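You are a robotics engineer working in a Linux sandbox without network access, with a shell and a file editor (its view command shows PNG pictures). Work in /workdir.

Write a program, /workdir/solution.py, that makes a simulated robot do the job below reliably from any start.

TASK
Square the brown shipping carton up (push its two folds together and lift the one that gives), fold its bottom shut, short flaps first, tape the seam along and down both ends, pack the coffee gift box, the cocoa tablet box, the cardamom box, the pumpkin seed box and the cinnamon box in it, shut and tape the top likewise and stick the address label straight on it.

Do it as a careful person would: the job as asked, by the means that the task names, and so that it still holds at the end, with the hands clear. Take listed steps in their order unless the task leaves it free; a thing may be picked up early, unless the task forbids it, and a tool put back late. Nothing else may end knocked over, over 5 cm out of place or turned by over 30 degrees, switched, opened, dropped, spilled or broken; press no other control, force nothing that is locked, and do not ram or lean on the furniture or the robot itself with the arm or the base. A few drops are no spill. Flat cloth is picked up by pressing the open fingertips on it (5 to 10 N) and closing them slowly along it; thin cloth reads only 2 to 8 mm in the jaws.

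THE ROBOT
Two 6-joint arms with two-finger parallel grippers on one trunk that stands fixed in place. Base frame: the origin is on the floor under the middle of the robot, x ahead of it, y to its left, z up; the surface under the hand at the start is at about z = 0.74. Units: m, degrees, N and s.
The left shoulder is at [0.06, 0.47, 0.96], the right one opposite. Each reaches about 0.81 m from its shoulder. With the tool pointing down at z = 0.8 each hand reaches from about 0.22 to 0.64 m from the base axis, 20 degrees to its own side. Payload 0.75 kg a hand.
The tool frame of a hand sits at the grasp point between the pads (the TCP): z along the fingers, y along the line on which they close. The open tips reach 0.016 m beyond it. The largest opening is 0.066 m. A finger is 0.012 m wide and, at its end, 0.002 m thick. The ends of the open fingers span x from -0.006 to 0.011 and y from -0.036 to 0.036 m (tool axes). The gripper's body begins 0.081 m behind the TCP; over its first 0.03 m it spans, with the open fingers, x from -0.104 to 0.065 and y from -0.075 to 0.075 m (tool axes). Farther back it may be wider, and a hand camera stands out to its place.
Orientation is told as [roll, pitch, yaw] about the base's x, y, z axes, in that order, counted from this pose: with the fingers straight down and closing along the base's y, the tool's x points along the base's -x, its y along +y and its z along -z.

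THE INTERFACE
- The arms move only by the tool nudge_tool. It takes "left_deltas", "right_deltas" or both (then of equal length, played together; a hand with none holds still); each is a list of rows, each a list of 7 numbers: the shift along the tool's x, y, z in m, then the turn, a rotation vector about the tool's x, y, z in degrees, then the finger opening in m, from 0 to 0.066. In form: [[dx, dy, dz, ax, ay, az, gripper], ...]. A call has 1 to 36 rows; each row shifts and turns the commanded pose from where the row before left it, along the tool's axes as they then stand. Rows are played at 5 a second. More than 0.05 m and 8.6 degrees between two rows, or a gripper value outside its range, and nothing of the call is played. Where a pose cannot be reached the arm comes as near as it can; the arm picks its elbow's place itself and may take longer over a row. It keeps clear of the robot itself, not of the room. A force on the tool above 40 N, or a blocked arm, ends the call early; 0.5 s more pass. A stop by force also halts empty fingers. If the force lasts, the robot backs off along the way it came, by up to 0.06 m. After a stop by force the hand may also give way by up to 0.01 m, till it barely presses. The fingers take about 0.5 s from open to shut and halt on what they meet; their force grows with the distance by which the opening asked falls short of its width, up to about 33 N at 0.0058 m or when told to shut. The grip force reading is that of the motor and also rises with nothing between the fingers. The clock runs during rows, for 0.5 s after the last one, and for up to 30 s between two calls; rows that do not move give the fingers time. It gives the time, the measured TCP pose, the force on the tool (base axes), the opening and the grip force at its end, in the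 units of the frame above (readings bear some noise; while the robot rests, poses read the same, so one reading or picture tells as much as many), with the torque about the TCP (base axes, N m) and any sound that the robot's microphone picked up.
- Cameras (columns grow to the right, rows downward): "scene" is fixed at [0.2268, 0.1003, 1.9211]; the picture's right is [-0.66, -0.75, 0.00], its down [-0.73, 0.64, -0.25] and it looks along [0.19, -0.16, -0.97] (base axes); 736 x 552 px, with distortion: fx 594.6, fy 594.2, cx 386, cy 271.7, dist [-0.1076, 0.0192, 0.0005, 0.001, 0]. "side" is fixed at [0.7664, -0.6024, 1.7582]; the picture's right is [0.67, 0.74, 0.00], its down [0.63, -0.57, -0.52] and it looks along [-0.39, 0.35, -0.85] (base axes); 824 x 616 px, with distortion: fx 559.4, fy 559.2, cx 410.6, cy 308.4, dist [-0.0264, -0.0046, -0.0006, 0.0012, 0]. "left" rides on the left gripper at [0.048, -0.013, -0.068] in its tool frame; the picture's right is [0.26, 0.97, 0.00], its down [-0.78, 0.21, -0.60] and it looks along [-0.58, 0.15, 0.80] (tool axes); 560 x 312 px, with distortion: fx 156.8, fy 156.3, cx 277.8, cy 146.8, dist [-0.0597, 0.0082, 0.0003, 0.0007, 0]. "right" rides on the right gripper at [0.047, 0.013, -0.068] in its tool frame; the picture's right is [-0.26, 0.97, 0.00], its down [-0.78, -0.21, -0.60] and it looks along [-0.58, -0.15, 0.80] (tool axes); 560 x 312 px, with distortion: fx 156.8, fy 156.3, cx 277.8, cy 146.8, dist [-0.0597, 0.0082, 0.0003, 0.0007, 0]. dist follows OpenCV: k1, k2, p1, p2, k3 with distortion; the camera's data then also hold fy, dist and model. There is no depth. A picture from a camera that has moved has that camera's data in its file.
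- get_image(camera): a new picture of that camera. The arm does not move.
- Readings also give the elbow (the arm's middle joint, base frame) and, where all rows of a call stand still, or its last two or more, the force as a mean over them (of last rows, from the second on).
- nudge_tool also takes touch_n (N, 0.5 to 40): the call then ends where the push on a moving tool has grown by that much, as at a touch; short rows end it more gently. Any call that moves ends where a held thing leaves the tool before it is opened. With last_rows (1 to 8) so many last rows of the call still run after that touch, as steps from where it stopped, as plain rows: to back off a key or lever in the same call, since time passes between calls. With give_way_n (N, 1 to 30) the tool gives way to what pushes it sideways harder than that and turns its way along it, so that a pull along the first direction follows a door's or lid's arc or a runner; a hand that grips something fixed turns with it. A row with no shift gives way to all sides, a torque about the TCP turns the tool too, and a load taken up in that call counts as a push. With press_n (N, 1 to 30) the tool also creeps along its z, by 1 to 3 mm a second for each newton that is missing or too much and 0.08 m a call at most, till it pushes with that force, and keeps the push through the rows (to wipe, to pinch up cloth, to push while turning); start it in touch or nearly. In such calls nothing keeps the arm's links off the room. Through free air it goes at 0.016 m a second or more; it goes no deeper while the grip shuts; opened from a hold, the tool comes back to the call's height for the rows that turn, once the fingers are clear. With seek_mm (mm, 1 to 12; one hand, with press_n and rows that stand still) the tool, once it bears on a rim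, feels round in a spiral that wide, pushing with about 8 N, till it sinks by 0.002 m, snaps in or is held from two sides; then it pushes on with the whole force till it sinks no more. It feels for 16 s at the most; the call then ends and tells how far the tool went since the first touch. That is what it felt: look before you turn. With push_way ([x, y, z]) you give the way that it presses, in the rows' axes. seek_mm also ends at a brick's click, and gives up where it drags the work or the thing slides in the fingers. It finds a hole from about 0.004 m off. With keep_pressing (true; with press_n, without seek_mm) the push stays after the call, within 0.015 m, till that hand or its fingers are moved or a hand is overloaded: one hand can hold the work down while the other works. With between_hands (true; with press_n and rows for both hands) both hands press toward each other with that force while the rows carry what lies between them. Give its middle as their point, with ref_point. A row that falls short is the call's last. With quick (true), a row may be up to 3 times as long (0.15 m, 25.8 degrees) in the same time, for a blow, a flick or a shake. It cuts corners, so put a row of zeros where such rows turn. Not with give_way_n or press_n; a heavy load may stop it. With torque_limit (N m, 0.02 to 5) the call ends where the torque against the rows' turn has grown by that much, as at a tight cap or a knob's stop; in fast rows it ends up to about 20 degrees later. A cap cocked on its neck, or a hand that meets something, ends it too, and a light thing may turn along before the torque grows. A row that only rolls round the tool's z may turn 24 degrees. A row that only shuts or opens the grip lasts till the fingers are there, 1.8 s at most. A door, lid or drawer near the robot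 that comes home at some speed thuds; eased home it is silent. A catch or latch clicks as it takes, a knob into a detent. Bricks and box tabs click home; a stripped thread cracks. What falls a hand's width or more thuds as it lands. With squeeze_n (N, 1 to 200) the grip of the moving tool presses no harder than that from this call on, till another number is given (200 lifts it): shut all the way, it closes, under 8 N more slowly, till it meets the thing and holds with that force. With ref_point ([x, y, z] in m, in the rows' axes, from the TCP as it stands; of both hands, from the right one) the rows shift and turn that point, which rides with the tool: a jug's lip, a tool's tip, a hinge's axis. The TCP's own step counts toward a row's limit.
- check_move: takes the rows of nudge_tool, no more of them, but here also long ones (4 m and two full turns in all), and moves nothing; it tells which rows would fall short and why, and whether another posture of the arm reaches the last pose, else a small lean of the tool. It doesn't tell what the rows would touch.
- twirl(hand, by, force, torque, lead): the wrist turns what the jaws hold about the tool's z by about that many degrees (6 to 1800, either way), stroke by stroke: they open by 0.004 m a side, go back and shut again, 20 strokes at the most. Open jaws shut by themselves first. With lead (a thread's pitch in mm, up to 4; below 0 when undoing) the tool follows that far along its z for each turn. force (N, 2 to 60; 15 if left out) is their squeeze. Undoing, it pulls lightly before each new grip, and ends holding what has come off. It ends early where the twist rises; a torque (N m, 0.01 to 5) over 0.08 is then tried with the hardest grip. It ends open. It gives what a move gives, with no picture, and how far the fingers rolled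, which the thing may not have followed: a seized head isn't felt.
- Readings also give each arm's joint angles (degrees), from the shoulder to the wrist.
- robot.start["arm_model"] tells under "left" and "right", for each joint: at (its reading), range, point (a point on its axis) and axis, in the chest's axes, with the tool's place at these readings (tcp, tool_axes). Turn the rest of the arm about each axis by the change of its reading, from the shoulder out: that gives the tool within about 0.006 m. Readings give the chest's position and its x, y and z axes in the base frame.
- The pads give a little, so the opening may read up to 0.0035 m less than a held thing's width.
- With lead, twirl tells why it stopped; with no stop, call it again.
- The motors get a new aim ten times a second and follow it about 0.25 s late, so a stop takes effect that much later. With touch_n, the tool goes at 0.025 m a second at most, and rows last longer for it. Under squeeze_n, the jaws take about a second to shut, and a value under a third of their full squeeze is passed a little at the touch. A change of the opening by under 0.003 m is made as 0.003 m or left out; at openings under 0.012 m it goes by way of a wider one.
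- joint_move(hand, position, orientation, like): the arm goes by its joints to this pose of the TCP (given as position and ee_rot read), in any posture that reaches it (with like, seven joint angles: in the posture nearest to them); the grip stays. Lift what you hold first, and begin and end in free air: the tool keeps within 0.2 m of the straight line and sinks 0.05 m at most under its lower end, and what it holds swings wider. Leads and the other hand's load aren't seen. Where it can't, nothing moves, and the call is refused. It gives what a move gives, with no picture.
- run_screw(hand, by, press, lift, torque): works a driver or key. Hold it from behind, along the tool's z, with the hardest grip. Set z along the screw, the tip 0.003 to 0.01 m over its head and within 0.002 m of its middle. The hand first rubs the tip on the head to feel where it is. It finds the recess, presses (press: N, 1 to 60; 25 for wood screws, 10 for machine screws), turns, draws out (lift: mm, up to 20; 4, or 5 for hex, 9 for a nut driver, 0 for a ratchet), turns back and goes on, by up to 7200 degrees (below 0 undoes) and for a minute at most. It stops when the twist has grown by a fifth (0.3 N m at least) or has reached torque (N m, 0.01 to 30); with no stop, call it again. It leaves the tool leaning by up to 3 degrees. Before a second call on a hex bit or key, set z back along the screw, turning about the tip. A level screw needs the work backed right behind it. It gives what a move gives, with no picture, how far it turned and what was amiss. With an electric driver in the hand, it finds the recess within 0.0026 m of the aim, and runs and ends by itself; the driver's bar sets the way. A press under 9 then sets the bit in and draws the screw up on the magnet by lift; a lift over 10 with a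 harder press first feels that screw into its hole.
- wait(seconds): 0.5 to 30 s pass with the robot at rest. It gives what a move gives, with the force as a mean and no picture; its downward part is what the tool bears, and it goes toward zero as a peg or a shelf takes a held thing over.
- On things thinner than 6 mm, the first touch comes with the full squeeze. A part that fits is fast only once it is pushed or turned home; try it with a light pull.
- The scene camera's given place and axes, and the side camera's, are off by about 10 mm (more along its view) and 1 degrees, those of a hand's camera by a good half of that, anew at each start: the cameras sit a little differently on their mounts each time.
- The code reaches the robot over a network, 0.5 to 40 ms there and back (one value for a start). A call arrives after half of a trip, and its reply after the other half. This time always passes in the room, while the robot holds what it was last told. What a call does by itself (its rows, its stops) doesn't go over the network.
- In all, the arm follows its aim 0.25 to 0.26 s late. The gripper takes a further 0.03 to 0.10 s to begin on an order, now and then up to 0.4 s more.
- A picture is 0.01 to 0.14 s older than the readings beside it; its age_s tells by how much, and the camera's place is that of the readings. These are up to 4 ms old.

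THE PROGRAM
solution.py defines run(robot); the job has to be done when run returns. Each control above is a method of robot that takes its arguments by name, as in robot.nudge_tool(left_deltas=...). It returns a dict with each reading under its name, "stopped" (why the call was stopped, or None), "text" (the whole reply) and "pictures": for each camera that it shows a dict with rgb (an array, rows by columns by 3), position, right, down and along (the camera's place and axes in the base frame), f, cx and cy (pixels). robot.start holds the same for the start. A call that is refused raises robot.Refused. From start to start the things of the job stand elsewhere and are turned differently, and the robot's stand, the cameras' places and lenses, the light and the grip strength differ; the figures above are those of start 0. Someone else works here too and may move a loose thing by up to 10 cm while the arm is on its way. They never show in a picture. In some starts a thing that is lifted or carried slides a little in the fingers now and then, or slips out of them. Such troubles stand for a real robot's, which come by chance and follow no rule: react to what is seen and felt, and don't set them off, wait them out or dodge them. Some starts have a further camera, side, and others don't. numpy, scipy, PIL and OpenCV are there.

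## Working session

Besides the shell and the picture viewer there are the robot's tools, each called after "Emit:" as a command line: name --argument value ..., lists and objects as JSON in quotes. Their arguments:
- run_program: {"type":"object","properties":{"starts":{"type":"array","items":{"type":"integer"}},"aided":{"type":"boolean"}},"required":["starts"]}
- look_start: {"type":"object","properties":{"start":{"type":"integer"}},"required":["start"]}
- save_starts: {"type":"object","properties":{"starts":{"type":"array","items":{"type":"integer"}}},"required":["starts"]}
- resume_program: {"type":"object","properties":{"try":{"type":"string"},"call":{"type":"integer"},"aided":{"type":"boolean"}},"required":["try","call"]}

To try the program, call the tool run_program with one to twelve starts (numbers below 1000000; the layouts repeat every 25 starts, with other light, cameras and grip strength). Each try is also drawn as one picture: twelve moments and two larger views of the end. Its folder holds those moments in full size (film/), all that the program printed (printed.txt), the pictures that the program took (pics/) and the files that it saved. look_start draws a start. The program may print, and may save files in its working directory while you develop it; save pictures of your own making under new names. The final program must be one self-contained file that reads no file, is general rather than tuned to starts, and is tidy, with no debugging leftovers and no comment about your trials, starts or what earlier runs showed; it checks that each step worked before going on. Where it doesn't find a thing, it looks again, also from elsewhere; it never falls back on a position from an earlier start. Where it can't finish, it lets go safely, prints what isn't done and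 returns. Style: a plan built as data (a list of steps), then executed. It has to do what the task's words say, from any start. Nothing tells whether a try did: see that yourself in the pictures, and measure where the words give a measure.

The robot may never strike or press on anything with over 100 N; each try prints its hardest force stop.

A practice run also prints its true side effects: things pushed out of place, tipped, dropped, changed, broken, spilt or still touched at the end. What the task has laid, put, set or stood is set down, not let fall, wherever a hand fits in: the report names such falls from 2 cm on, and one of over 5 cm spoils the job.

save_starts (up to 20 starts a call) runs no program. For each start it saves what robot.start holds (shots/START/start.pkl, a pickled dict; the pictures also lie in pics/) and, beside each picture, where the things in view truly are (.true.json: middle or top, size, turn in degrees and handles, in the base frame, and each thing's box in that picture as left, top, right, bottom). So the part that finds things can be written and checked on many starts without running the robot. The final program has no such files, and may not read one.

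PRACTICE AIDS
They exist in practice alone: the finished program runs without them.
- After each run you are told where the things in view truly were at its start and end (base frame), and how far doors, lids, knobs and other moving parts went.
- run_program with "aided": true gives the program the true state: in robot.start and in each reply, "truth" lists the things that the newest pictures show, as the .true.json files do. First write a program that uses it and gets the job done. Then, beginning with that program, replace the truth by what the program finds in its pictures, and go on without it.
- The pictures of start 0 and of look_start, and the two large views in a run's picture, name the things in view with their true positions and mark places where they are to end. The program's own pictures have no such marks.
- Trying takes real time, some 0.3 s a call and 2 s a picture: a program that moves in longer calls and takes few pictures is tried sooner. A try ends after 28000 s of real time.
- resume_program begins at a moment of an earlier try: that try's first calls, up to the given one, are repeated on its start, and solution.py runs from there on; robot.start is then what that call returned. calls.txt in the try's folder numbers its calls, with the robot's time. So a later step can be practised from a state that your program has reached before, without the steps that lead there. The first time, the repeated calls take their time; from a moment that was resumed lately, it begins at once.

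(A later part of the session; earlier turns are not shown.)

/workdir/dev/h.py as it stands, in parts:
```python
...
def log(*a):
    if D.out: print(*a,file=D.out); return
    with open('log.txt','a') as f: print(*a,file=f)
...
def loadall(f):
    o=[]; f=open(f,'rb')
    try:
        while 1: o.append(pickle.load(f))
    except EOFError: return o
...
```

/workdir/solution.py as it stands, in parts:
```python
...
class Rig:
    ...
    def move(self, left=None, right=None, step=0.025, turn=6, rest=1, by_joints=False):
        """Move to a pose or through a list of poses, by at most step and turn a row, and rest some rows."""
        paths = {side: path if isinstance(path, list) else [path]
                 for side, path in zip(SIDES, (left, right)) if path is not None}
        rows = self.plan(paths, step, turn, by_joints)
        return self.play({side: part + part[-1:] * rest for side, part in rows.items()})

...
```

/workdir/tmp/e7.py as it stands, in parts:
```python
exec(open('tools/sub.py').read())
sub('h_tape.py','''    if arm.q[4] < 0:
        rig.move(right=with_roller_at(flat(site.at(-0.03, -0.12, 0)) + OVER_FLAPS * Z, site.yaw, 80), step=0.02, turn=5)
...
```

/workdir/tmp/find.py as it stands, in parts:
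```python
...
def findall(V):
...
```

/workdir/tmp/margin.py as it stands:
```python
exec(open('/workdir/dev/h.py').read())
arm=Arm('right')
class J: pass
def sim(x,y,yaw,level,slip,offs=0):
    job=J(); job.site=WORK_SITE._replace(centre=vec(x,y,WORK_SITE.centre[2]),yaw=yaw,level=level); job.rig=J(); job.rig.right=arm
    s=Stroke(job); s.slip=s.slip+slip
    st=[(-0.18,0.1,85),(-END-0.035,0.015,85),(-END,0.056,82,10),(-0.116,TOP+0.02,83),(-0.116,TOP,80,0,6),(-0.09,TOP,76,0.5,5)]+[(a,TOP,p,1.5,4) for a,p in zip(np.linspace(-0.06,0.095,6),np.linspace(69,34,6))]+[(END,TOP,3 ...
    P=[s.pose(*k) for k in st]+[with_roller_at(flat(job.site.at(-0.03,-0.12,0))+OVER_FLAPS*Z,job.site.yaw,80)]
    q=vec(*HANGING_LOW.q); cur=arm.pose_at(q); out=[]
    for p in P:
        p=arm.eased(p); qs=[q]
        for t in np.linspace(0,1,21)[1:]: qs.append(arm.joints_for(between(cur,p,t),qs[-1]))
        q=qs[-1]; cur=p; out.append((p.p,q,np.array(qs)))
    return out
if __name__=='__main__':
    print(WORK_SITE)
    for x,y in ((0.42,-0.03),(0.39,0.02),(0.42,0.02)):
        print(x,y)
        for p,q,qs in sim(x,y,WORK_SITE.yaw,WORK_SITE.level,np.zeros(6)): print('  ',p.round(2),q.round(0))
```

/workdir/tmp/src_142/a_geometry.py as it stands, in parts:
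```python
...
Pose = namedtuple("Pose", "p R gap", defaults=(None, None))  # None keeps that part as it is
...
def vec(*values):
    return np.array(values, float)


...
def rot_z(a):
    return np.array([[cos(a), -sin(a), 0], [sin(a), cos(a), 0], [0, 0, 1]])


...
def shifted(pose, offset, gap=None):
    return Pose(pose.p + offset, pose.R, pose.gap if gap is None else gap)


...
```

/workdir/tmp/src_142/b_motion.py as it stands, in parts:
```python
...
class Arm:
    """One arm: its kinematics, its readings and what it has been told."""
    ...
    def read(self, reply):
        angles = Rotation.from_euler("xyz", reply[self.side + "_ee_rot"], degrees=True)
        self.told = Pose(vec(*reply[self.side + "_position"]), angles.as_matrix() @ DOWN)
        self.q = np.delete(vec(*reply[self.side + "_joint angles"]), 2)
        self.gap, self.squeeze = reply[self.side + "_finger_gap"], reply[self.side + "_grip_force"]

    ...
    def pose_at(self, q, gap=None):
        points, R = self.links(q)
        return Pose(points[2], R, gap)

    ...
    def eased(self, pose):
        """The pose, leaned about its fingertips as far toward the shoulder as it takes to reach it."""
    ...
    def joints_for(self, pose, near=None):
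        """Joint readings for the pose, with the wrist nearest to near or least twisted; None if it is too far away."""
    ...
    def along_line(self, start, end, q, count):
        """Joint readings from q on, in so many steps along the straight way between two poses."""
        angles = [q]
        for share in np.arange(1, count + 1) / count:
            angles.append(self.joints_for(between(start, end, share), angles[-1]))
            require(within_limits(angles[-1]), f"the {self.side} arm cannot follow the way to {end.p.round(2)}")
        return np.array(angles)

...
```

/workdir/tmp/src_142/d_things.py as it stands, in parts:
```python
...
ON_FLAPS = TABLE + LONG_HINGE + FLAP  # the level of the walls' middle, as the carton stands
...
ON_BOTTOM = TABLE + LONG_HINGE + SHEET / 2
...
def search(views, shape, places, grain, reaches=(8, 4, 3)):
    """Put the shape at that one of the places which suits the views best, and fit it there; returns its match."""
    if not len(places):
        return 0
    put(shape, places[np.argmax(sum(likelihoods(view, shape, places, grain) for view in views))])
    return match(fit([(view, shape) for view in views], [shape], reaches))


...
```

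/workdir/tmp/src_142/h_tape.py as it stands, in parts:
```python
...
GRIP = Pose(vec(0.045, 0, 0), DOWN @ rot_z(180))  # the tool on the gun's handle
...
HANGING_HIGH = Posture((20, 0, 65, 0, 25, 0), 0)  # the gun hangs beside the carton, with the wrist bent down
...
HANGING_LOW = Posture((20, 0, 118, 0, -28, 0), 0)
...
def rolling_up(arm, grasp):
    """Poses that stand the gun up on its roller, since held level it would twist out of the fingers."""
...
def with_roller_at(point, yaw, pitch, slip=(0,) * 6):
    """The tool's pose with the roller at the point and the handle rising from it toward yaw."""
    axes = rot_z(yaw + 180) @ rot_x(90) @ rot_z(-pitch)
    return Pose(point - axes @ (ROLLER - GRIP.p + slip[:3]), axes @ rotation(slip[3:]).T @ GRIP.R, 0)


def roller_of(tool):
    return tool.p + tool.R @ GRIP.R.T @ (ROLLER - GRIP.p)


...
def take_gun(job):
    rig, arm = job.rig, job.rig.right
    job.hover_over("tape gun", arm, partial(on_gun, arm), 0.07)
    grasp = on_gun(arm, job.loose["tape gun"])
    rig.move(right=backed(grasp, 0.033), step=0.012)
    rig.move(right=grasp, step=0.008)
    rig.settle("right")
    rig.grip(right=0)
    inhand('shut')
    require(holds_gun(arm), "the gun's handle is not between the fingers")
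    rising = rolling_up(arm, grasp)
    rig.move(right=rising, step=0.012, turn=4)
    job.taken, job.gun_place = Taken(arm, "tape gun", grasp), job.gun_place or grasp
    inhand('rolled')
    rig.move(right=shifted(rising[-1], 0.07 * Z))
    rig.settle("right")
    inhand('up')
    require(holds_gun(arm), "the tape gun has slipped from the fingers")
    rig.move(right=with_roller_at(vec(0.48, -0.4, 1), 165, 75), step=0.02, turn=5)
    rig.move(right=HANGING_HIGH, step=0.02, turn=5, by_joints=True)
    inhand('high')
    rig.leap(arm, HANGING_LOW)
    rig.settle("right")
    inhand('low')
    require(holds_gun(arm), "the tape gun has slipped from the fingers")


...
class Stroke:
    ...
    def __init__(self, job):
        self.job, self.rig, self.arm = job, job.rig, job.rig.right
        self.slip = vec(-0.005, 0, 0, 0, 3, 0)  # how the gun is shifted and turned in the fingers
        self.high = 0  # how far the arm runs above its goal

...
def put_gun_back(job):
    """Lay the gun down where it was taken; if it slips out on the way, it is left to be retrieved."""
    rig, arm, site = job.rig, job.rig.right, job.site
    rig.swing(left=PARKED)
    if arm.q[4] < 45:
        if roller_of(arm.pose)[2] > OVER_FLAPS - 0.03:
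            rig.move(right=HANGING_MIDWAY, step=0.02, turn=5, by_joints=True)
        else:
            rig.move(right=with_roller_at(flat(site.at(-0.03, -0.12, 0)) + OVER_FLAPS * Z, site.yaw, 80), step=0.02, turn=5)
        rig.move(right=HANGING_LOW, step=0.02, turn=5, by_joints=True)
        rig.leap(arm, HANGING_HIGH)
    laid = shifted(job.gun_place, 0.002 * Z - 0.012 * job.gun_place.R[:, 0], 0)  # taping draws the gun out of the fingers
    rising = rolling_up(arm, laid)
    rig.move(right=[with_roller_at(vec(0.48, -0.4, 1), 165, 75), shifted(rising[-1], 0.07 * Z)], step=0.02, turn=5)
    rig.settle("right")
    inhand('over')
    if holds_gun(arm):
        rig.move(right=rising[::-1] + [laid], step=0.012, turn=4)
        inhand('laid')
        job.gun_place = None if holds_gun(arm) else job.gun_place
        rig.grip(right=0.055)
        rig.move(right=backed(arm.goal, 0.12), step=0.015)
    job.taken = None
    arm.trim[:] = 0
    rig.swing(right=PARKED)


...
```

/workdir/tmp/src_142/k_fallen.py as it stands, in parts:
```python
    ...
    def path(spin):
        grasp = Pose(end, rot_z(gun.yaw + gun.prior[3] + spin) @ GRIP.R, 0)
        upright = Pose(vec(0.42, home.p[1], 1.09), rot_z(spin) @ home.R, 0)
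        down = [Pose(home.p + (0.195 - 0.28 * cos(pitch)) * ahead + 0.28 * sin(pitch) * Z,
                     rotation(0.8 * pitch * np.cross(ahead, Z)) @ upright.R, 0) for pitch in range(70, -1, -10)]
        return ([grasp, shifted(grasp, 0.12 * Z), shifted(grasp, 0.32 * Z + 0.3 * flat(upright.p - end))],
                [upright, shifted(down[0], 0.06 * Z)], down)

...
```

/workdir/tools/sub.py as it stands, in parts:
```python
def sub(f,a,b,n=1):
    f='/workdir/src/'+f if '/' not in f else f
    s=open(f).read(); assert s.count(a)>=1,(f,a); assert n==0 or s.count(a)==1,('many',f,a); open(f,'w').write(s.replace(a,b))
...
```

```bash
cd /workdir && sed -n 120,200p dev/h.py; printf "exec(open('/workdir/dev/h.py').read())\ndef run(robot): drive(robot,None,'check_tape',1)\n" > solution.py
```

```text
def montage(ims,cols,name='m',scale=1):
    h=max(i.shape[0] for i in ims); w=max(i.shape[1] for i in ims); ims=list(ims)+[np.zeros((1,1,3),np.uint8)]*(-len(ims)%cols)
    P=[cv2.copyMakeBorder(np.uint8(i),0,h-i.shape[0],0,w-i.shape[1],0) for i in ims]
    M=np.vstack([np.hstack(P[i:i+cols]) for i in range(0,len(P),cols)])
    cv2.imwrite('/workdir/tmp/%s.png'%name,cv2.resize(M,None,fx=scale,fy=scale,interpolation=cv2.INTER_AREA)[:,:,::-1])
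def draw(V,S,k=1):
    im=cv2.resize(np.uint8(V.rgb),None,fx=k,fy=k,interpolation=cv2.INTER_CUBIC); V.place()
    for sh in S:
        e=Sighting(V,sh,3)
        if not len(e.found): continue
        ok=np.zeros(len(e.found),bool); ok[e.found]=np.abs(e.misses())<1.2
        for p,o in zip(V.project(e.points()),ok): cv2.circle(im,tuple(((p+.5)*k).astype(int)),int(k>1),(0,255,0) if o else (255,0,255),-1)
    return im
lib.draw=draw
def calib(job):
    o=[]
    for n,sh in job.loose.items():
        t=D.truth.get(n) or D.truth.get('red '+n)
        if t:
            p=mine(t['handles'][0] if 'gun' in n else t['centre']); o.append('%s %s %.1f'%(n[:4],mm(sh.value[:2]-p[:2]),wrap(sh.yaw-t['yaw']-(0 if 'gun' in n else 90)-yaw_of(D.gauge[0][:,0]),180)))
    log('  gauge',mm(mine((.45,0,0))-vec(.45,0,0))[:2],'%.2f'%yaw_of(D.gauge[0][:,0]),'edge %.3f'%job.near_edge,*o)
    for a in job.rig.arms.values(): log('  ',a.side,a.offsets.value.round(1),mm(a.seat.value[:3]),a.seat.value[3:5].round(1),mm(a.mount.value[:3]))
def report(job,shape,views,sightings):
    C=ct(); v=shape.value; e=''
    if C:
        up=abs(C['R'][2,0])>.7; e='err %s yaw %.1f th %.1f'%(mm(v[:2]-C['c' if up else 't'][:2]),wrap(v[2]-yaw_of(C['R'][:,1 if up else 0]),180),v[3]-C['th'])
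    log('  seen',D.n,mm(v[:2]),v[2:].round(0).astype(int),e,'match',*['%.2f'%match([s]) for s in sightings])
    if D.record: cv2.imwrite('fit%03d.jpg'%D.n,np.vstack([cv2.resize(draw(views[0],[shape]),(560,420))]+[draw(V,[shape]) for V in views[1:]])[:,:,::-1])
lib.report=report
def seen(job,name,view):
    sh=job.loose[name]; t=D.truth.get(name) or D.truth.get('red '+name); e=''
    if t: p=mine(t['handles'][0] if 'gun' in name else t['centre']); e='err %s %.1f'%(mm(sh.value[:2]-p[:2]),wrap(sh.yaw-t['yaw']-(0 if 'gun' in name else 90)-yaw_of(D.gauge[0][:,0]),180))
    log('  over',D.n,name[:4],mm(sh.value[:2]),'%.0f'%sh.yaw,e)
    if D.record: cv2.imwrite('fit%03d.jpg'%D.n,draw(view,[sh],2)[:,:,::-1])
lib.seen=seen
def confirmed(job,name,view,merit):
    if merit<.7 or view.arm: log('  confirm',D.n,name[:4],'hand' if view.arm else 'scene','%.2f'%merit)
lib.confirmed=confirmed
def keep(view):
    if D.record: cv2.imwrite('tape%03d.jpg'%D.n,np.uint8(view.rgb)[:,:,::-1])
lib.keep=keep
def truegun():
    """roller and axes of the gun in the right hand"""
    t=gun_truth(D.truth)
    if not t or D.dry: return None,None
    d=D.gauge[0]@t['d']; z=-D.job.rig.right.pose.R[:,2]; z=unit(z-d*(d@z)); G=np.c_[d,np.cross(z,d),z]@rot_z(-10.2)
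    return mine(t['h'])+G@ROLLER,G
def inhand(tag=''):
    r,G=truegun(); a=D.job.rig.right; P=a.pose
    if r is not None: log(tag,D.n,'roller in hand',mm((r-P.p)@P.R),'turn',rotvec(P.R.T@G@DOWN@rot_z(180)).round(1),'gap',a.gap,'lag',mm(a.lag),a.q.round(0).astype(int))
lib.inhand=inhand
def rolled(tag,want):
    r,G=truegun(); C=ct(); a=D.job.rig.right; site=D.job.site
    if r is None or not C: return
    t=heading(yaw_of(C['R'][:,1])); t=t*np.sign(t@site.along); M=np.array([t,np.cross(t,Z),Z]); x=-G[:,0]
    log(tag,D.n,'want',mm(want[:2]),want[2],'true',mm(M@(r-C['c'])),'al %.0f'%np.degrees(np.arctan2(x[2],x@t)),'ax',np.degrees(M@G[:,2])[[0,2]].round().astype(int),'lag',mm(M@a.lag),'slid',mm(M@(C['c']-site.centre))[:2],'%.1f'%wrap(yaw_of(t)-site.yaw),'fl',*['%.0f'%v for k,v in sorted(C['fl'].items()) if k[0] in 'fb' and v>20],'rips',D.job.rig.sounds.count('rip'))
lib.rolled=rolled; D.mute=True
def boxlog(name,arm,tag):
    if D.dry: return
    t=D.truth.get(name); C=ct(); site=D.job.site; M=np.array([site.along,site.across,Z]); o=[]
    if t:
        c=mine(t['centre']); P=arm.pose
        o=['hand',mm((c-P.p)@P.R),'tilt',t.get('tilt')]+(['at',mm(M@(c-site.centre-FLOOR*Z)),'yaw %.0f'%wrap(t['yaw']-90+yaw_of(D.gauge[0][:,0])-site.yaw,180)] if tag!='lifted' else [])
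    if C and tag not in('lifted','over'): o+=['slid',mm(M@(C['c']-site.centre))[:2],*['%s=%.0f'%(k,v) for k,v in C['fl'].items() if k[1]=='t' and abs(v)>3]]
    log('  ',name[:4],tag,D.n,*o,'lag',mm(M@arm.lag),'gap',arm.gap)
lib.boxlog=boxlog
def labellog(tag):
    if D.dry: return
    t=D.truth.get('address label'); f=D.truth.get('label feeder'); a=D.job.rig.left; site=D.job.site; M=np.array([site.along,site.across,Z])
    if t: c=mine(t['centre']); log('  label',tag,D.n,'hand',mm((c-a.tips)@a.pose.R),'site',mm(M@(c-site.at(0,0,LONG_HINGE))),'yaw',t['yaw'],'tilt',t['tilt'],'z',t['foot_top_z'],'size',t['size'],'feeder',f and (mm(f['centre'][:2]),f['yaw']),'gap',a.gap,'lag',mm(a.lag),mm(D.job.rig.right.lag))
    else: log('  label',tag,'unseen')
lib.labellog=labellog
exec(open('/workdir/dev/clash.py').read())
def views_at(run,call,count=3):
    """job and the last pictures up to that call, offline"""
    run=os.path.basename(glob.glob('/workdir/runs/%s*'%run)[0]); D.record=False; D.out=sys.stdout
    n0=max(m[0] for m in loadall('/workdir/runs/%s/marks.pkl'%run) if m[0]<call); restore(None,run,n0); job=D.job
    RR=[x for x in loadall('/workdir/runs/%s/replies.pkl'%run) if n0<x[0]<=call and x[2]]; want=[n for n,k,r in RR if k=='get_image'][-count:]; V=[]
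    for n,k,r in RR:
        take(r)
        if 'left_position' in r:
```

Emit:
run_program --starts '[80011,70011]' --aided true

```text
start 80011: the program ran to its end; ended at 422 s after 181 calls; force stops 0; side effects: none; picture: runs/143_start80011/film.png
truly, at the start (base frame, m): brown shipping carton middle [0.347, 0.177, 0.742], turned -88.0 degrees; coffee gift box middle [0.41, 0.563, 0.76], turned 61.0 degrees; brown shipping carton inside top [0.303, 0.176, 0.828], turned -88.0 degrees; cocoa tablet box middle [0.394, 0.373, 0.758], turned -125.0 degrees; cardamom box middle [0.296, 0.504, 0.755], turned -51.0 degrees; pumpkin seed box middle [0.347, -0.315, 0.756], turned 26.0 degrees; cinnamon box middle [0.487, -0.362, 0.754], turned -65.0 degrees; address label middle [0.62, 0.387, 0.815], turned -88.0 degrees; brown shipping carton back bottom flap middle [0.26, 0.004, 0.752], turned to 0.0 degrees (shut 90.0, open 0.0); brown shipping carton back wall middle [0.354, 0.008, 0.752], turned to 178.0 degrees (shut 90.0, open 0.0); brown shipping carton front bottom flap middle [0.254, 0.174, 0.742], turned to 0.0 degrees (shut 90.0, open 0.0); brown shipping carton back top flap middle [0.448, 0.011, 0.752], turned to 0.0 degrees (shut 90.0, open 0.0); brown shipping carton left bottom flap middle [0.256, 0.209, 0.749], turned to 0.0 degrees (shut 90.0, open 0.0); brown shipping carton left wall middle [0.346, 0.212, 0.749], turned to 2.0 degrees (shut 90.0, open 0.0); brown shipping carton front top flap middle [0.441, 0.181, 0.742], turned to 0.0 degrees (shut 90.0, open 0.0); brown shipping carton left top flap middle [0.436, 0.216, 0.749], turned to 0.0 degrees (shut 90.0, open 0.0)
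truly, at the end (base frame, m): brown shipping carton middle [0.371, -0.072, 0.876], turned -21.0 degrees; coffee gift box middle [0.41, 0.563, 0.76], turned 61.0 degrees; brown shipping carton inside top [0.403, 0.009, 0.921], turned -21.0 degrees; cocoa tablet box middle [0.394, 0.373, 0.758], turned -125.0 degrees; cardamom box middle [0.296, 0.504, 0.755], turned -51.0 degrees; pumpkin seed box middle [0.347, -0.315, 0.756], turned 26.0 degrees; cinnamon box middle [0.463, -0.377, 0.754], turned -54.0 degrees; address label middle [0.62, 0.387, 0.815], turned -88.0 degrees
truly, parts that move: brown shipping carton back bottom flap turns from 90 (shut) to 0 (open) degrees: 0 at the start, -4.3 to 90.3 on the way, 90.2 at the end; brown shipping carton back wall turns from 90 (shut) to 0 (open) degrees: 178 at the start, 45 to 178 on the way, 88 at the end; brown shipping carton front bottom flap turns from 90 (shut) to 0 (open) degrees: 0 at the start, -1.4 to 90.3 on the way, 90.3 at the end; brown shipping carton back top flap turns from 90 (shut) to 0 (open) degrees: 0 at the start, -0.4 to 5.1 on the way, 2.2 at the end; brown shipping carton left bottom flap turns from 90 (shut) to 0 (open) degrees: 0 at the start, -1.7 to 172 on the way, 91.8 at the end; brown shipping carton left wall turns from 90 (shut) to 0 (open) degrees: 2 at the start, 2 to 135 on the way, 92 at the end; brown shipping carton front top flap turns from 90 (shut) to 0 (open) degrees: 0 at the start, 0 to 5.4 on the way, 0.8 at the end; brown shipping carton left top flap turns from 90 (shut) to 0 (open) degrees: 0 at the start, -1.3 to 0 on the way, -1.2 at the end
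Trouble: the right arm cannot follow the way to [0.3  0.04 1.11]
While letting go: the right arm cannot follow the way to [0.35 0.02 1.22]

start 70011: the program ran to its end; ended at 459 s after 195 calls; force stops 0; side effects: none; picture: runs/143_start70011/film.png
truly, at the start (base frame, m): coffee gift box middle [0.41, 0.563, 0.76], turned 61.0 degrees; brown shipping carton inside top [0.303, 0.176, 0.828], turned -88.0 degrees; cocoa tablet box middle [0.394, 0.373, 0.758], turned -125.0 degrees; cardamom box middle [0.296, 0.504, 0.755], turned -51.0 degrees; pumpkin seed box middle [0.347, -0.315, 0.756], turned 26.0 degrees; cinnamon box middle [0.487, -0.362, 0.754], turned -65.0 degrees; address label middle [0.62, 0.387, 0.815], turned -88.0 degrees; brown shipping carton back bottom flap middle [0.26, 0.004, 0.752], turned to 0.0 degrees (shut 90.0, open 0.0); brown shipping carton right bottom flap middle [0.266, -0.031, 0.745], turned to -0.0 degrees (shut 90.0, open 0.0); brown shipping carton back wall middle [0.354, 0.008, 0.752], turned to 178.0 degrees (shut 90.0, open 0.0); brown shipping carton right wall middle [0.355, -0.028, 0.745], turned to 2.0 degrees (shut 90.0, open 0.0); brown shipping carton back top flap middle [0.448, 0.011, 0.752], turned to 0.0 degrees (shut 90.0, open 0.0); brown shipping carton right top flap middle [0.445, -0.024, 0.745], turned to -0.0 degrees (shut 90.0, open 0.0); brown shipping carton front bottom flap middle [0.254, 0.174, 0.742], turned to 0.0 degrees (shut 90.0, open 0.0); brown shipping carton left bottom flap middle [0.256, 0.209, 0.749], turned to 0.0 degrees (shut 90.0, open 0.0); brown shipping carton left wall middle [0.346, 0.212, 0.749], turned to 2.0 degrees (shut 90.0, open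 0.0)
truly, at the end (base frame, m): brown shipping carton middle [0.375, -0.067, 0.876], turned -21.0 degrees; coffee gift box middle [0.41, 0.563, 0.76], turned 61.0 degrees; brown shipping carton inside top [0.406, 0.014, 0.921], turned -21.0 degrees; cocoa tablet box middle [0.394, 0.373, 0.758], turned -125.0 degrees; cardamom box middle [0.296, 0.504, 0.755], turned -51.0 degrees; pumpkin seed box middle [0.347, -0.315, 0.756], turned 26.0 degrees; cinnamon box middle [0.487, -0.362, 0.754], turned -65.0 degrees; address label middle [0.62, 0.387, 0.815], turned -88.0 degrees
truly, parts that move: brown shipping carton back bottom flap turns from 90 (shut) to 0 (open) degrees: 0 at the start, -7.7 to 90.3 on the way, 90.3 at the end; brown shipping carton right bottom flap turns from 90 (shut) to 0 (open) degrees: -0 at the start, -4.9 to 170.9 on the way, 90.7 at the end; brown shipping carton back wall turns from 90 (shut) to 0 (open) degrees: 178 at the start, 45 to 178 on the way, 88 at the end; brown shipping carton right wall turns from 90 (shut) to 0 (open) degrees: 2 at the start, 2 to 135 on the way, 92 at the end; brown shipping carton back top flap turns from 90 (shut) to 0 (open) degrees: 0 at the start, -1.1 to 1.9 on the way, 1.9 at the end; brown shipping carton right top flap turns from 90 (shut) to 0 (open) degrees: -0 at the start, -0 to 1 on the way, 0.9 at the end; brown shipping carton front bottom flap turns from 90 (shut) to 0 (open) degrees: 0 at the start, -0.7 to 90.3 on the way, 90.2 at the end; brown shipping carton left bottom flap turns from 90 (shut) to 0 (open) degrees: 0 at the start, -1.7 to 172 on the way, 91.8 at the end
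```

```bash
cd /workdir && cp tmp/solution_139.py solution.py; sed -n 2,5p runs/143_start80011/log.txt; sed -n '/take_gun/,$p' runs/143_start80011/log.txt | cut -c1-190; echo; sed -n 2,5p runs/143_start70011/log.txt;  sed -n '/tape_far_end/,/MARK.*tape_near/p' runs/143_start70011/log.txt | cut -c1-190
```

```text
  confirm 4 tape scene 0.00
  confirm 4 addr scene 0.00
  confirm 4 coff scene 0.03
  confirm 4 card scene 0.05
MARK 129 take_gun
  confirm 134 tape hand 0.75
  over 134 tape [ 365 -210] -1 err [ 2 -1] 0.2
shut 137 roller in hand [183  25  -3] turn [ 0.   0.2 -1.6] gap 0.0218 lag [ 0 -1  0] [  36   35   99    0   46 -143]
rolled 138 roller in hand [176  23 -27] turn [ 1.7  9.1 -1.2] gap 0.0218 lag [ 2 -2  1] [  -1   32  115   90   89 -172]
up 141 roller in hand [177  26 -25] turn [ 1.5  8.4 -0. ] gap 0.0218 lag [ 0 -1  0] [  -1   22  115   89   89 -160]
high 143 roller in hand [180  27  45] turn [ -2.4 -13.   -0.5] gap 0.0218 lag [-2 -1 -3] [20  0 66  2 26 -1]
low 146 roller in hand [180  30  44] turn [ -2.4 -13.2  -0.1] gap 0.0218 lag [0 0 0] [ 20   0 118   0 -28   0]
done 1s 146  th=92 c [397   5 876] yaw=158.5 tilt=0 roll=0 bb=90 fb=90 lb=92 rb=92 lag [ 3 -8 31] [0 0 0]
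MARK 146 tape_far_end
  seen 150 [395   7] [158  92  90  90  90  90] err [-2  2] yaw -1.0 th 0.0 match 0.91
measured [178  26  44] ['0.35', '0.70'] 151 roller in hand [180  26  42] turn [ -2.5 -13.8  -0.3] gap 0.0218 lag [ 0  1 -2] [ 27  28  67 -90 -42  81]
 153 want [-139   20] 84 true [-139   -3   15] al 79 ax [-4 -1] lag [-13  -2 -13] slid [-3 -1] 1.0 fl 90 90 rips 1
 154 want [-139   38] 83 true [-138   -5   34] al 79 ax [-4  0] lag [-14  -3 -13] slid [-3 -1] 1.0 fl 90 90 rips 1
 155 want [-139   56] 82 true [-138   -3   52] al 78 ax [-4 -1] lag [-13  -2 -12] slid [-3 -1] 1.0 fl 90 90 rips 1
 156 want [-116   90] 83 true [-116   11   84] al 82 ax [-3 -5] lag [ -2   4 -10] slid [-3 -1] 1.0 fl 90 90 rips 0
  seen 157 [393   8] [157  93  90  90  90  90] err [-4  3] yaw -1.1 th 0.5 match 0.80
measured [184  23  59] ['0.44', '0.52'] 158 roller in hand [184  25  55] turn [ -3.4 -18.   -0.9] gap 0.0218 lag [  3   3 -10] [  35   18   78 -107  -32   93]
 159 want [-116   70] 80 true [-108   -5   71] al 80 ax [-2 -1] lag [ 0 -1 11] slid [-5 -1] 1.1 fl 90 90 rips 1
 160 want [-90  70] 76 true [-85  -6  71] al 76 ax [-2  0] lag [-2 -2  9] slid [-5 -1] 1.1 fl 90 90 rips 2
done 1s 160  th=92 c [397   5 876] yaw=158.5 tilt=0 roll=0 bb=90 fb=90 lb=92 rb=92 lag [ 3 -8 31] [ 1 -2  9]
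MARK 160 tape_seam
 164 want [-60  70] 69.0 true [-49  -6  71] al 70 ax [-1  1] lag [-2 -2  9] slid [-5 -1] 1.1 fl 90 90 rips 1
 165 want [-29  70] 62.0 true [-16  -5  70] al 64 ax [-1  1] lag [-3 -2  9] slid [-5 -1] 1.1 fl 90 90 rips 2
TROUBLE 165 tape_seam the right arm cannot follow the way to [0.3  0.04 1.11]
at 165  th=92 c [397   5 876] yaw=158.6 tilt=0 roll=0 bb=90 fb=90 lb=92 rb=92 lag [ 5 -2 22] [ 2 -2  9]
PRINT Trouble: the right arm cannot follow the way to [0.3  0.04 1.11]
MARK 165 let_go
PRINT While letting go: the right arm cannot follow the way to [0.35 0.02 1.22]
SND 170 snap
over 175 roller in hand [186  24  50] turn [ -3.2 -17.3  -0.8] gap 0.0218 lag [0 1 1] [   0   21  115   89   89 -159]
laid 177 roller in hand [191  28  -6] turn [ 0.1  0.5 -0.9] gap 0.0218 lag [-3 -2 -3] [  38   34  101    0   46 -143]
done 0s 181 STALE th=92 c [398   8 876] yaw=158.7 tilt=0 roll=0 bb=90 fb=90 lb=92 rb=92 lag [-4 -2  1] [0 1 1]

  confirm 4 tape scene 0.00
  confirm 4 addr scene 0.00
  confirm 4 coff scene 0.02
  confirm 4 card scene 0.07
MARK 146 tape_far_end
  seen 149 [397  15] [158  92  90  90  90  90] err [-2  1] yaw -1.2 th 0.2 match 0.86
measured [175  27  -6] ['0.40', '0.66'] 150 roller in hand [177  25  -8] turn [0.6 3.4 0.2] gap 0.0218 lag [0 0 1] [ 27  31  62 -92 -42  85]
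 152 want [-139   20] 84 true [-139    5   13] al 83 ax [ 3 -2] lag [-16  -3 -15] slid [-2 -1] 1.2 fl 90 90 rips 1
 153 want [-139   38] 83 true [-139    5   28] al 81 ax [ 3 -2] lag [-15  -2 -17] slid [-2 -1] 1.2 fl 90 90 rips 1
 154 want [-139   56] 82 true [-140    5   48] al 80 ax [ 3 -1] lag [-15  -1 -16] slid [-2 -1] 1.2 fl 90 90 rips 1
 155 want [-116   90] 83 true [-122   11   87] al 84 ax [ 1 -3] lag [ -5   5 -14] slid [-2 -1] 1.2 fl 90 90 rips 0
  seen 156 [397  15] [158  93  90  90  90  90] err [-2  1] yaw -1.1 th 0.8 match 0.80
measured [184  27   4] ['0.33', '0.61'] 157 roller in hand [183  24   4] turn [-0.2 -0.9 -0.3] gap 0.0218 lag [  6   3 -14] [ 34  23  81 -70 -39  60]
 158 want [-116   70] 80 true [-117    0   71] al 79 ax [ 2 -2] lag [-1  1 10] slid [-3 -1] 1.1 fl 90 90 rips 1
 159 want [-90  70] 76 true [-90  -1  70] al 76 ax [ 2 -2] lag [-3  0  7] slid [-3 -1] 1.1 fl 90 90 rips 1
done 1s 159  th=92 c [399  14 876] yaw=159.4 tilt=0 roll=0 bb=90 fb=90 lb=92 rb=91 lag [ 3 -7 31] [ 3 -1  7]
MARK 159 tape_seam
 163 want [-60  70] 69.0 true [-54   1  71] al 70 ax [ 2 -1] lag [-3  1  7] slid [-3 -1] 1.1 fl 90 90 rips 2
 164 want [-29  70] 62.0 true [-22   4  71] al 63 ax [ 2 -2] lag [-3  2  7] slid [-3 -1] 1.1 fl 90 90 rips 1
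 165 want [ 2 70] 55.0 true [ 6  2 71] al 55 ax [ 2 -2] lag [-3  2  7] slid [-3 -1] 1.1 fl 90 90 rips 2
 166 want [33 70] 48.0 true [41  4 71] al 49 ax [ 2 -2] lag [-2  1  9] slid [-3 -1] 1.1 fl 90 90 rips 2
 167 want [64 70] 41.0 true [69  2 71] al 42 ax [ 2 -2] lag [-3  1  9] slid [-3 -1] 1.1 fl 90 90 rips 1
 168 want [95 70] 34.0 true [100   3  70] al 35 ax [ 2 -2] lag [-3  2  9] slid [-3 -1] 1.1 fl 90 90 rips 2
  seen 169 [398  15] [159  92  90  90  90  90] err [-1  1] yaw -0.9 th 0.4 match 0.76
done 1s 169  th=92 c [399  14 876] yaw=159.4 tilt=0 roll=0 bb=90 fb=90 lb=92 rb=91 lag [ 4 -1 22] [4 1 9]
MARK 169 tape_near_end
```

```bash
cd /workdir && python - <<'E'
import glob,re,numpy as np,collections
rows=[]
for f in sorted(glob.glob('runs/*/log.txt')):
    k=int(f.split('/')[1].split('_')[0])
    if k<105: continue
    for m in re.finditer(r'^(rolled|up|high|low|measured).*? turn \[\s*(\S+)\s+(\S+)\s+(\S+)\s*\]',open(f).read(),re.M):
        rows.append((k,f.split('start')[1].split('/')[0],m.group(1),float(m.group(3))))
for tag in ('rolled','up','high','low','measured'):
    v=np.array([r[3] for r in rows if r[2]==tag]); print(tag,len(v),np.percentile(v,[0,2,5,25,50,75,95,100]).round(1))
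print([(r[0],r[1],r[2],r[3]) for r in rows if r[3]<-8])
E
cat > tmp/margin2.py <<'E'
exec(open('/workdir/tmp/margin.py').read().split("if __name__")[0])
for x,y,lv in ((0.42,-0.03,ON_FLAPS),(0.42,-0.03,ON_BOTTOM),(0.39,0.02,ON_FLAPS),(0.39,0.02,ON_BOTTOM),(0.42,0.02,ON_FLAPS)):
    for t in (0,-5,-10,-15,-20,-25):
      o=[]
      for sg in (1,):
        out=sim(x,y,158,lv,vec(0,0,0,0,sg*t-3,0)); qs=np.vstack([k[2] for k in out[3:-1]])
        o.append('q4max %.0f q3 %.0f..%.0f'%(qs[:,4].max(),qs[:,3].min(),qs[:,3].max()))
      print(x,y,round(lv,2),t,*o)
E
python tmp/margin2.py
```

```text
rolled 210 [-8.4 -1.  -0.6  0.3  1.1  2.6  5.   9.2]
up 210 [-8.4 -1.1 -0.7  0.2  1.1  2.3  5.   9.8]
high 208 [-13.   -4.5  -2.9  -0.4   0.4   1.8   3.8   7.8]
low 208 [-13.2  -4.5  -2.9  -0.6   0.5   1.7   3.8   8.2]
measured 330 [-18.   -3.8  -3.6  -1.2   0.    1.    3.3   7.8]
[(124, '3', 'rolled', -8.4), (124, '3', 'up', -8.4), (143, '80011', 'high', -13.0), (143, '80011', 'low', -13.2), (143, '80011', 'measured', -13.8), (143, '80011', 'measured', -18.0)]
0.42 -0.03 0.88 0 q4max -23 q3 -74..34
0.42 -0.03 0.88 -5 q4max -28 q3 -66..19
0.42 -0.03 0.88 -10 q4max -34 q3 -59..8
0.42 -0.03 0.88 -15 q4max -41 q3 -53..1
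0.42 -0.03 0.88 -20 q4max -47 q3 -48..-4
0.42 -0.03 0.88 -25 q4max -54 q3 -43..-9
0.42 -0.03 0.79 0 q4max -37 q3 -62..23
0.42 -0.03 0.79 -5 q4max -43 q3 -56..14
0.42 -0.03 0.79 -10 q4max -49 q3 -51..6
0.42 -0.03 0.79 -15 q4max -56 q3 -47..1
0.42 -0.03 0.79 -20 q4max -62 q3 -43..-4
0.42 -0.03 0.79 -25 q4max -69 q3 -41..-8
0.39 0.02 0.88 0 q4max -24 q3 -70..48
0.39 0.02 0.88 -5 q4max -28 q3 -60..32
0.39 0.02 0.88 -10 q4max -33 q3 -53..20
0.39 0.02 0.88 -15 q4max -38 q3 -47..10
0.39 0.02 0.88 -20 q4max -44 q3 -42..4
0.39 0.02 0.88 -25 q4max -50 q3 -38..-2
0.39 0.02 0.79 0 q4max -36 q3 -55..32
0.39 0.02 0.79 -5 q4max -41 q3 -49..22
0.39 0.02 0.79 -10 q4max -46 q3 -44..14
0.39 0.02 0.79 -15 q4max -52 q3 -40..8
0.39 0.02 0.79 -20 q4max -58 q3 -37..3
0.39 0.02 0.79 -25 q4max -64 q3 -35..-2
0.42 0.02 0.88 0 q4max -21 q3 -75..41
0.42 0.02 0.88 -5 q4max -26 q3 -65..24
0.42 0.02 0.88 -10 q4max -31 q3 -57..12
0.42 0.02 0.88 -15 q4max -37 q3 -50..4
0.42 0.02 0.88 -20 q4max -44 q3 -45..-2
0.42 0.02 0.88 -25 q4max -50 q3 -41..-7
```

```bash
cd /workdir && cat > tmp/tw.py <<'E'
exec(open('/workdir/dev/h.py').read())
import glob
R=loadall('/workdir/runs/143_start80011/replies.pkl')
for n,k,r in R:
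    if r and 134<=n<=152 and 'right_position' in r: print(n,k,r['time_s'],r['right_grip_force'],r['right_finger_gap'],r['right_joint angles'],r.get('stopped'))
g=[]
for f in sorted(glob.glob('/workdir/runs/1[1-4]*/log.txt')):
    t=open(f).read(); m=re.search(r'^rolled (\d+) .*? turn \[\s*(\S+)\s+(\S+)',t,re.M); h=re.search(r'^high (\d+) .*? turn \[\s*(\S+)\s+(\S+)',t,re.M)
    if m and h and os.path.exists(f[:-7]+'replies.pkl'):
        r=[r for n,k,r in loadall(f[:-7]+'replies.pkl') if n==int(m.group(1))]
        if r: g.append((r[0]['right_grip_force'],float(m.group(3)),float(h.group(3)),f.split('/')[3]))
g.sort(); print(len(g)); print(g[:16]); print(g[-3:])
arm=Arm('right')
def lever(P):
    com=P.R@GRIP.R.T@vec(0.1,0,0)
    return np.degrees(np.arcsin(np.cross(com,-Z)@P.R[:,1]/0.1))
grasp=Pose(vec(0.41,-0.21,0.767),rot_z(0)@GRIP.R,0)
ris=rolling_up(arm,grasp); print('rolling',[round(lever(p)) for p in ris])
a=shifted(ris[-1],0.07*Z); b=with_roller_at(vec(0.48,-0.4,1),165,75)
q=arm.joints_for(a,vec(0,0,0,90,90,-160)); qs=arm.along_line(a,arm.eased(b),q,10); print([round(lever(arm.pose_at(k))) for k in qs],qs[-1].round())
print([round(lever(arm.pose_at(k))) for k in np.linspace(qs[-1],HANGING_HIGH.q,11)])
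print([round(lever(arm.pose_at(k))) for k in np.linspace(HANGING_HIGH.q,HANGING_LOW.q,11)])
E
python tmp/tw.py
```

```text
135 nudge_tool 300.9 0.0 0.0547 [36.5, 30.6, 0.0, 98.2, -0.3, 50.7, -143.1] None
136 nudge_tool 302.6 0.1 0.0547 [36.5, 34.7, 0.0, 98.6, -0.3, 46.3, -143.0] None
137 nudge_tool 304.3 21.8 0.0218 [36.5, 34.7, 0.0, 98.6, -0.3, 46.1, -143.0] None
138 nudge_tool 312.1 22.0 0.0218 [-0.7, 32.2, 0.0, 115.2, 89.6, 89.0, -172.0] None
139 nudge_tool 313.4 21.4 0.0218 [-0.7, 22.9, 0.0, 115.0, 89.2, 88.6, -159.1] None
140 nudge_tool 314.4 22.1 0.0218 [-0.2, 21.5, 0.0, 114.8, 89.2, 88.6, -159.8] None
141 nudge_tool 315.3 22.2 0.0218 [-0.6, 21.5, 0.0, 114.8, 89.2, 88.8, -159.8] None
142 nudge_tool 318.5 21.8 0.0218 [-18.0, 4.3, 0.0, 99.0, 88.3, 92.1, -117.6] None
143 nudge_tool 325.0 21.7 0.0218 [19.7, -0.3, 0.0, 65.5, 1.5, 25.6, -1.2] None
144 joint_move 326.8 22.1 0.0218 [20.0, -0.7, 0.0, 117.2, 0.0, -27.1, 0.3] None
145 nudge_tool 327.7 22.1 0.0218 [20.0, -0.1, 0.0, 119.1, 0.0, -28.6, -0.1] None
146 nudge_tool 328.6 21.9 0.0218 [20.0, 0.0, 0.0, 117.9, 0.0, -27.8, -0.2] None
147 nudge_tool 333.4 21.8 0.0218 [26.8, 28.5, 0.0, 66.4, -90.1, -41.8, 81.4] None
148 nudge_tool 334.4 22.0 0.0218 [26.9, 28.6, 0.0, 67.0, -90.0, -42.0, 81.7] None
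149 nudge_tool 335.3 22.2 0.0218 [27.0, 28.5, 0.0, 67.0, -89.6, -41.6, 80.8] None
152 nudge_tool 338.5 21.9 0.0218 [31.2, 25.0, 0.0, 83.0, -88.1, -35.4, 71.7] None
111
[(17.9, 6.2, -7.7, '123_start1'), (18.7, 4.9, -4.6, '124_start1'), (19.5, 4.9, -2.6, '126_start1'), (19.6, 1.8, 2.5, '118_start1005'), (19.6, 2.0, -0.7, '117_start1'), (19.8, 5.6, -4.0, '125_start1'), (20.0, 4.8, -2.3, '122_start1'), (20.1, 0.4, 0.2, '114_start20'), (20.4, -0.5, -1.1, '116_start20'), (20.5, -0.8, -1.3, '127_start4010'), (20.7, 3.0, 3.1, '136_start5006'), (20.8, 4.1, 3.6, '118_start5'), (21.2, -0.8, 0.1, '121_start3016'), (21.2, 3.9, -2.8, '124_start5'), (21.3, -0.1, -2.8, '121_start3023'), (21.5, 4.3, 3.3, '125_start5')]
[(33.3, 1.1, 0.5, '118_start1012'), (33.4, 1.2, 1.0, '121_start3015'), (33.6, 0.3, -0.6, '124_start3')]
rolling [-78, -65, -53, -40, -28, -18, -8, 0]
[0, 0, 0, 0, 0, 0, 0, 0, 0, 0, 0] [ -19.    4.  100.   89.   94. -118.]
[0, -10, -19, -27, -32, -34, -32, -27, -20, -10, 0]
[0, 0, 0, 0, 0, 0, 0, 0, 0, 0, 0]
```

```bash
cd /workdir && python - <<'E'
import glob,re,numpy as np
a=[];b=[]
for f in sorted(glob.glob('runs/1[1-4]*/log.txt')):
    t=open(f).read()
    for blk in t.split('tape_far_end')[1:]:
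        m=re.findall(r'^measured \[\s*(\S+)\s+(\S+)\s+(\S+?)\s*\].*?in hand \[\s*(\S+)\s+(\S+)\s+(\S+?)\s*\]',blk,re.M)
        if len(m)>=2: a.append([float(x) for x in m[0]]); b.append([float(x) for x in m[1]])
a=np.array(a);b=np.array(b)
for v in (a,b): print(len(v),np.percentile(v[:,2],[0,5,25,50,75,95,100]),np.percentile(v[:,5],[0,5,25,50,75,95,100]),np.percentile(v[:,2]-v[:,5],[0,5,50,95,100]))
exec(open('tools/sub.py').read())
sub('h_tape.py','''    rig.move(right=with_roller_at(vec(0.48, -0.4, 1), 165, 75), step=0.02, turn=5)
    rig.move(right=HANGING_HIGH, step=0.02, turn=5, by_joints=True)
''','''    rig.move(right=[HANGING_ASIDE, HANGING_HIGH], step=0.02, turn=5)
''')
sub('h_tape.py','''[with_roller_at(vec(0.48, -0.4, 1), 165, 75), shifted(''','''[HANGING_ASIDE, shifted(''')
sub('h_tape.py','''def roller_of(tool):''','''HANGING_ASIDE = with_roller_at(vec(0.48, -0.4, 1), 165, 75)  # on the way between the table and the hanging postures


def roller_of(tool):''')
sub('h_tape.py','vec(-0.005, 0, 0, 0, 3, 0)','vec(-0.005, 0, 0, 0, 0, 0)')
E
printf "exec(open('/workdir/dev/h.py').read())\ndef run(robot): drive(robot,None,'check_tape',1)\n" > solution.py
```

```text
159 [-14.  -7.  -2.   2.   5.  11.  44.] [-16.   -8.   -2.    1.    5.   10.1  42. ] [-5. -2.  0.  3.  4.]
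159 [-11.   -4.2   1.5   5.    8.5  14.1  59. ] [-11.   -4.    2.    5.    8.   14.1  55. ] [-4. -3.  0.  3.  5.]
```

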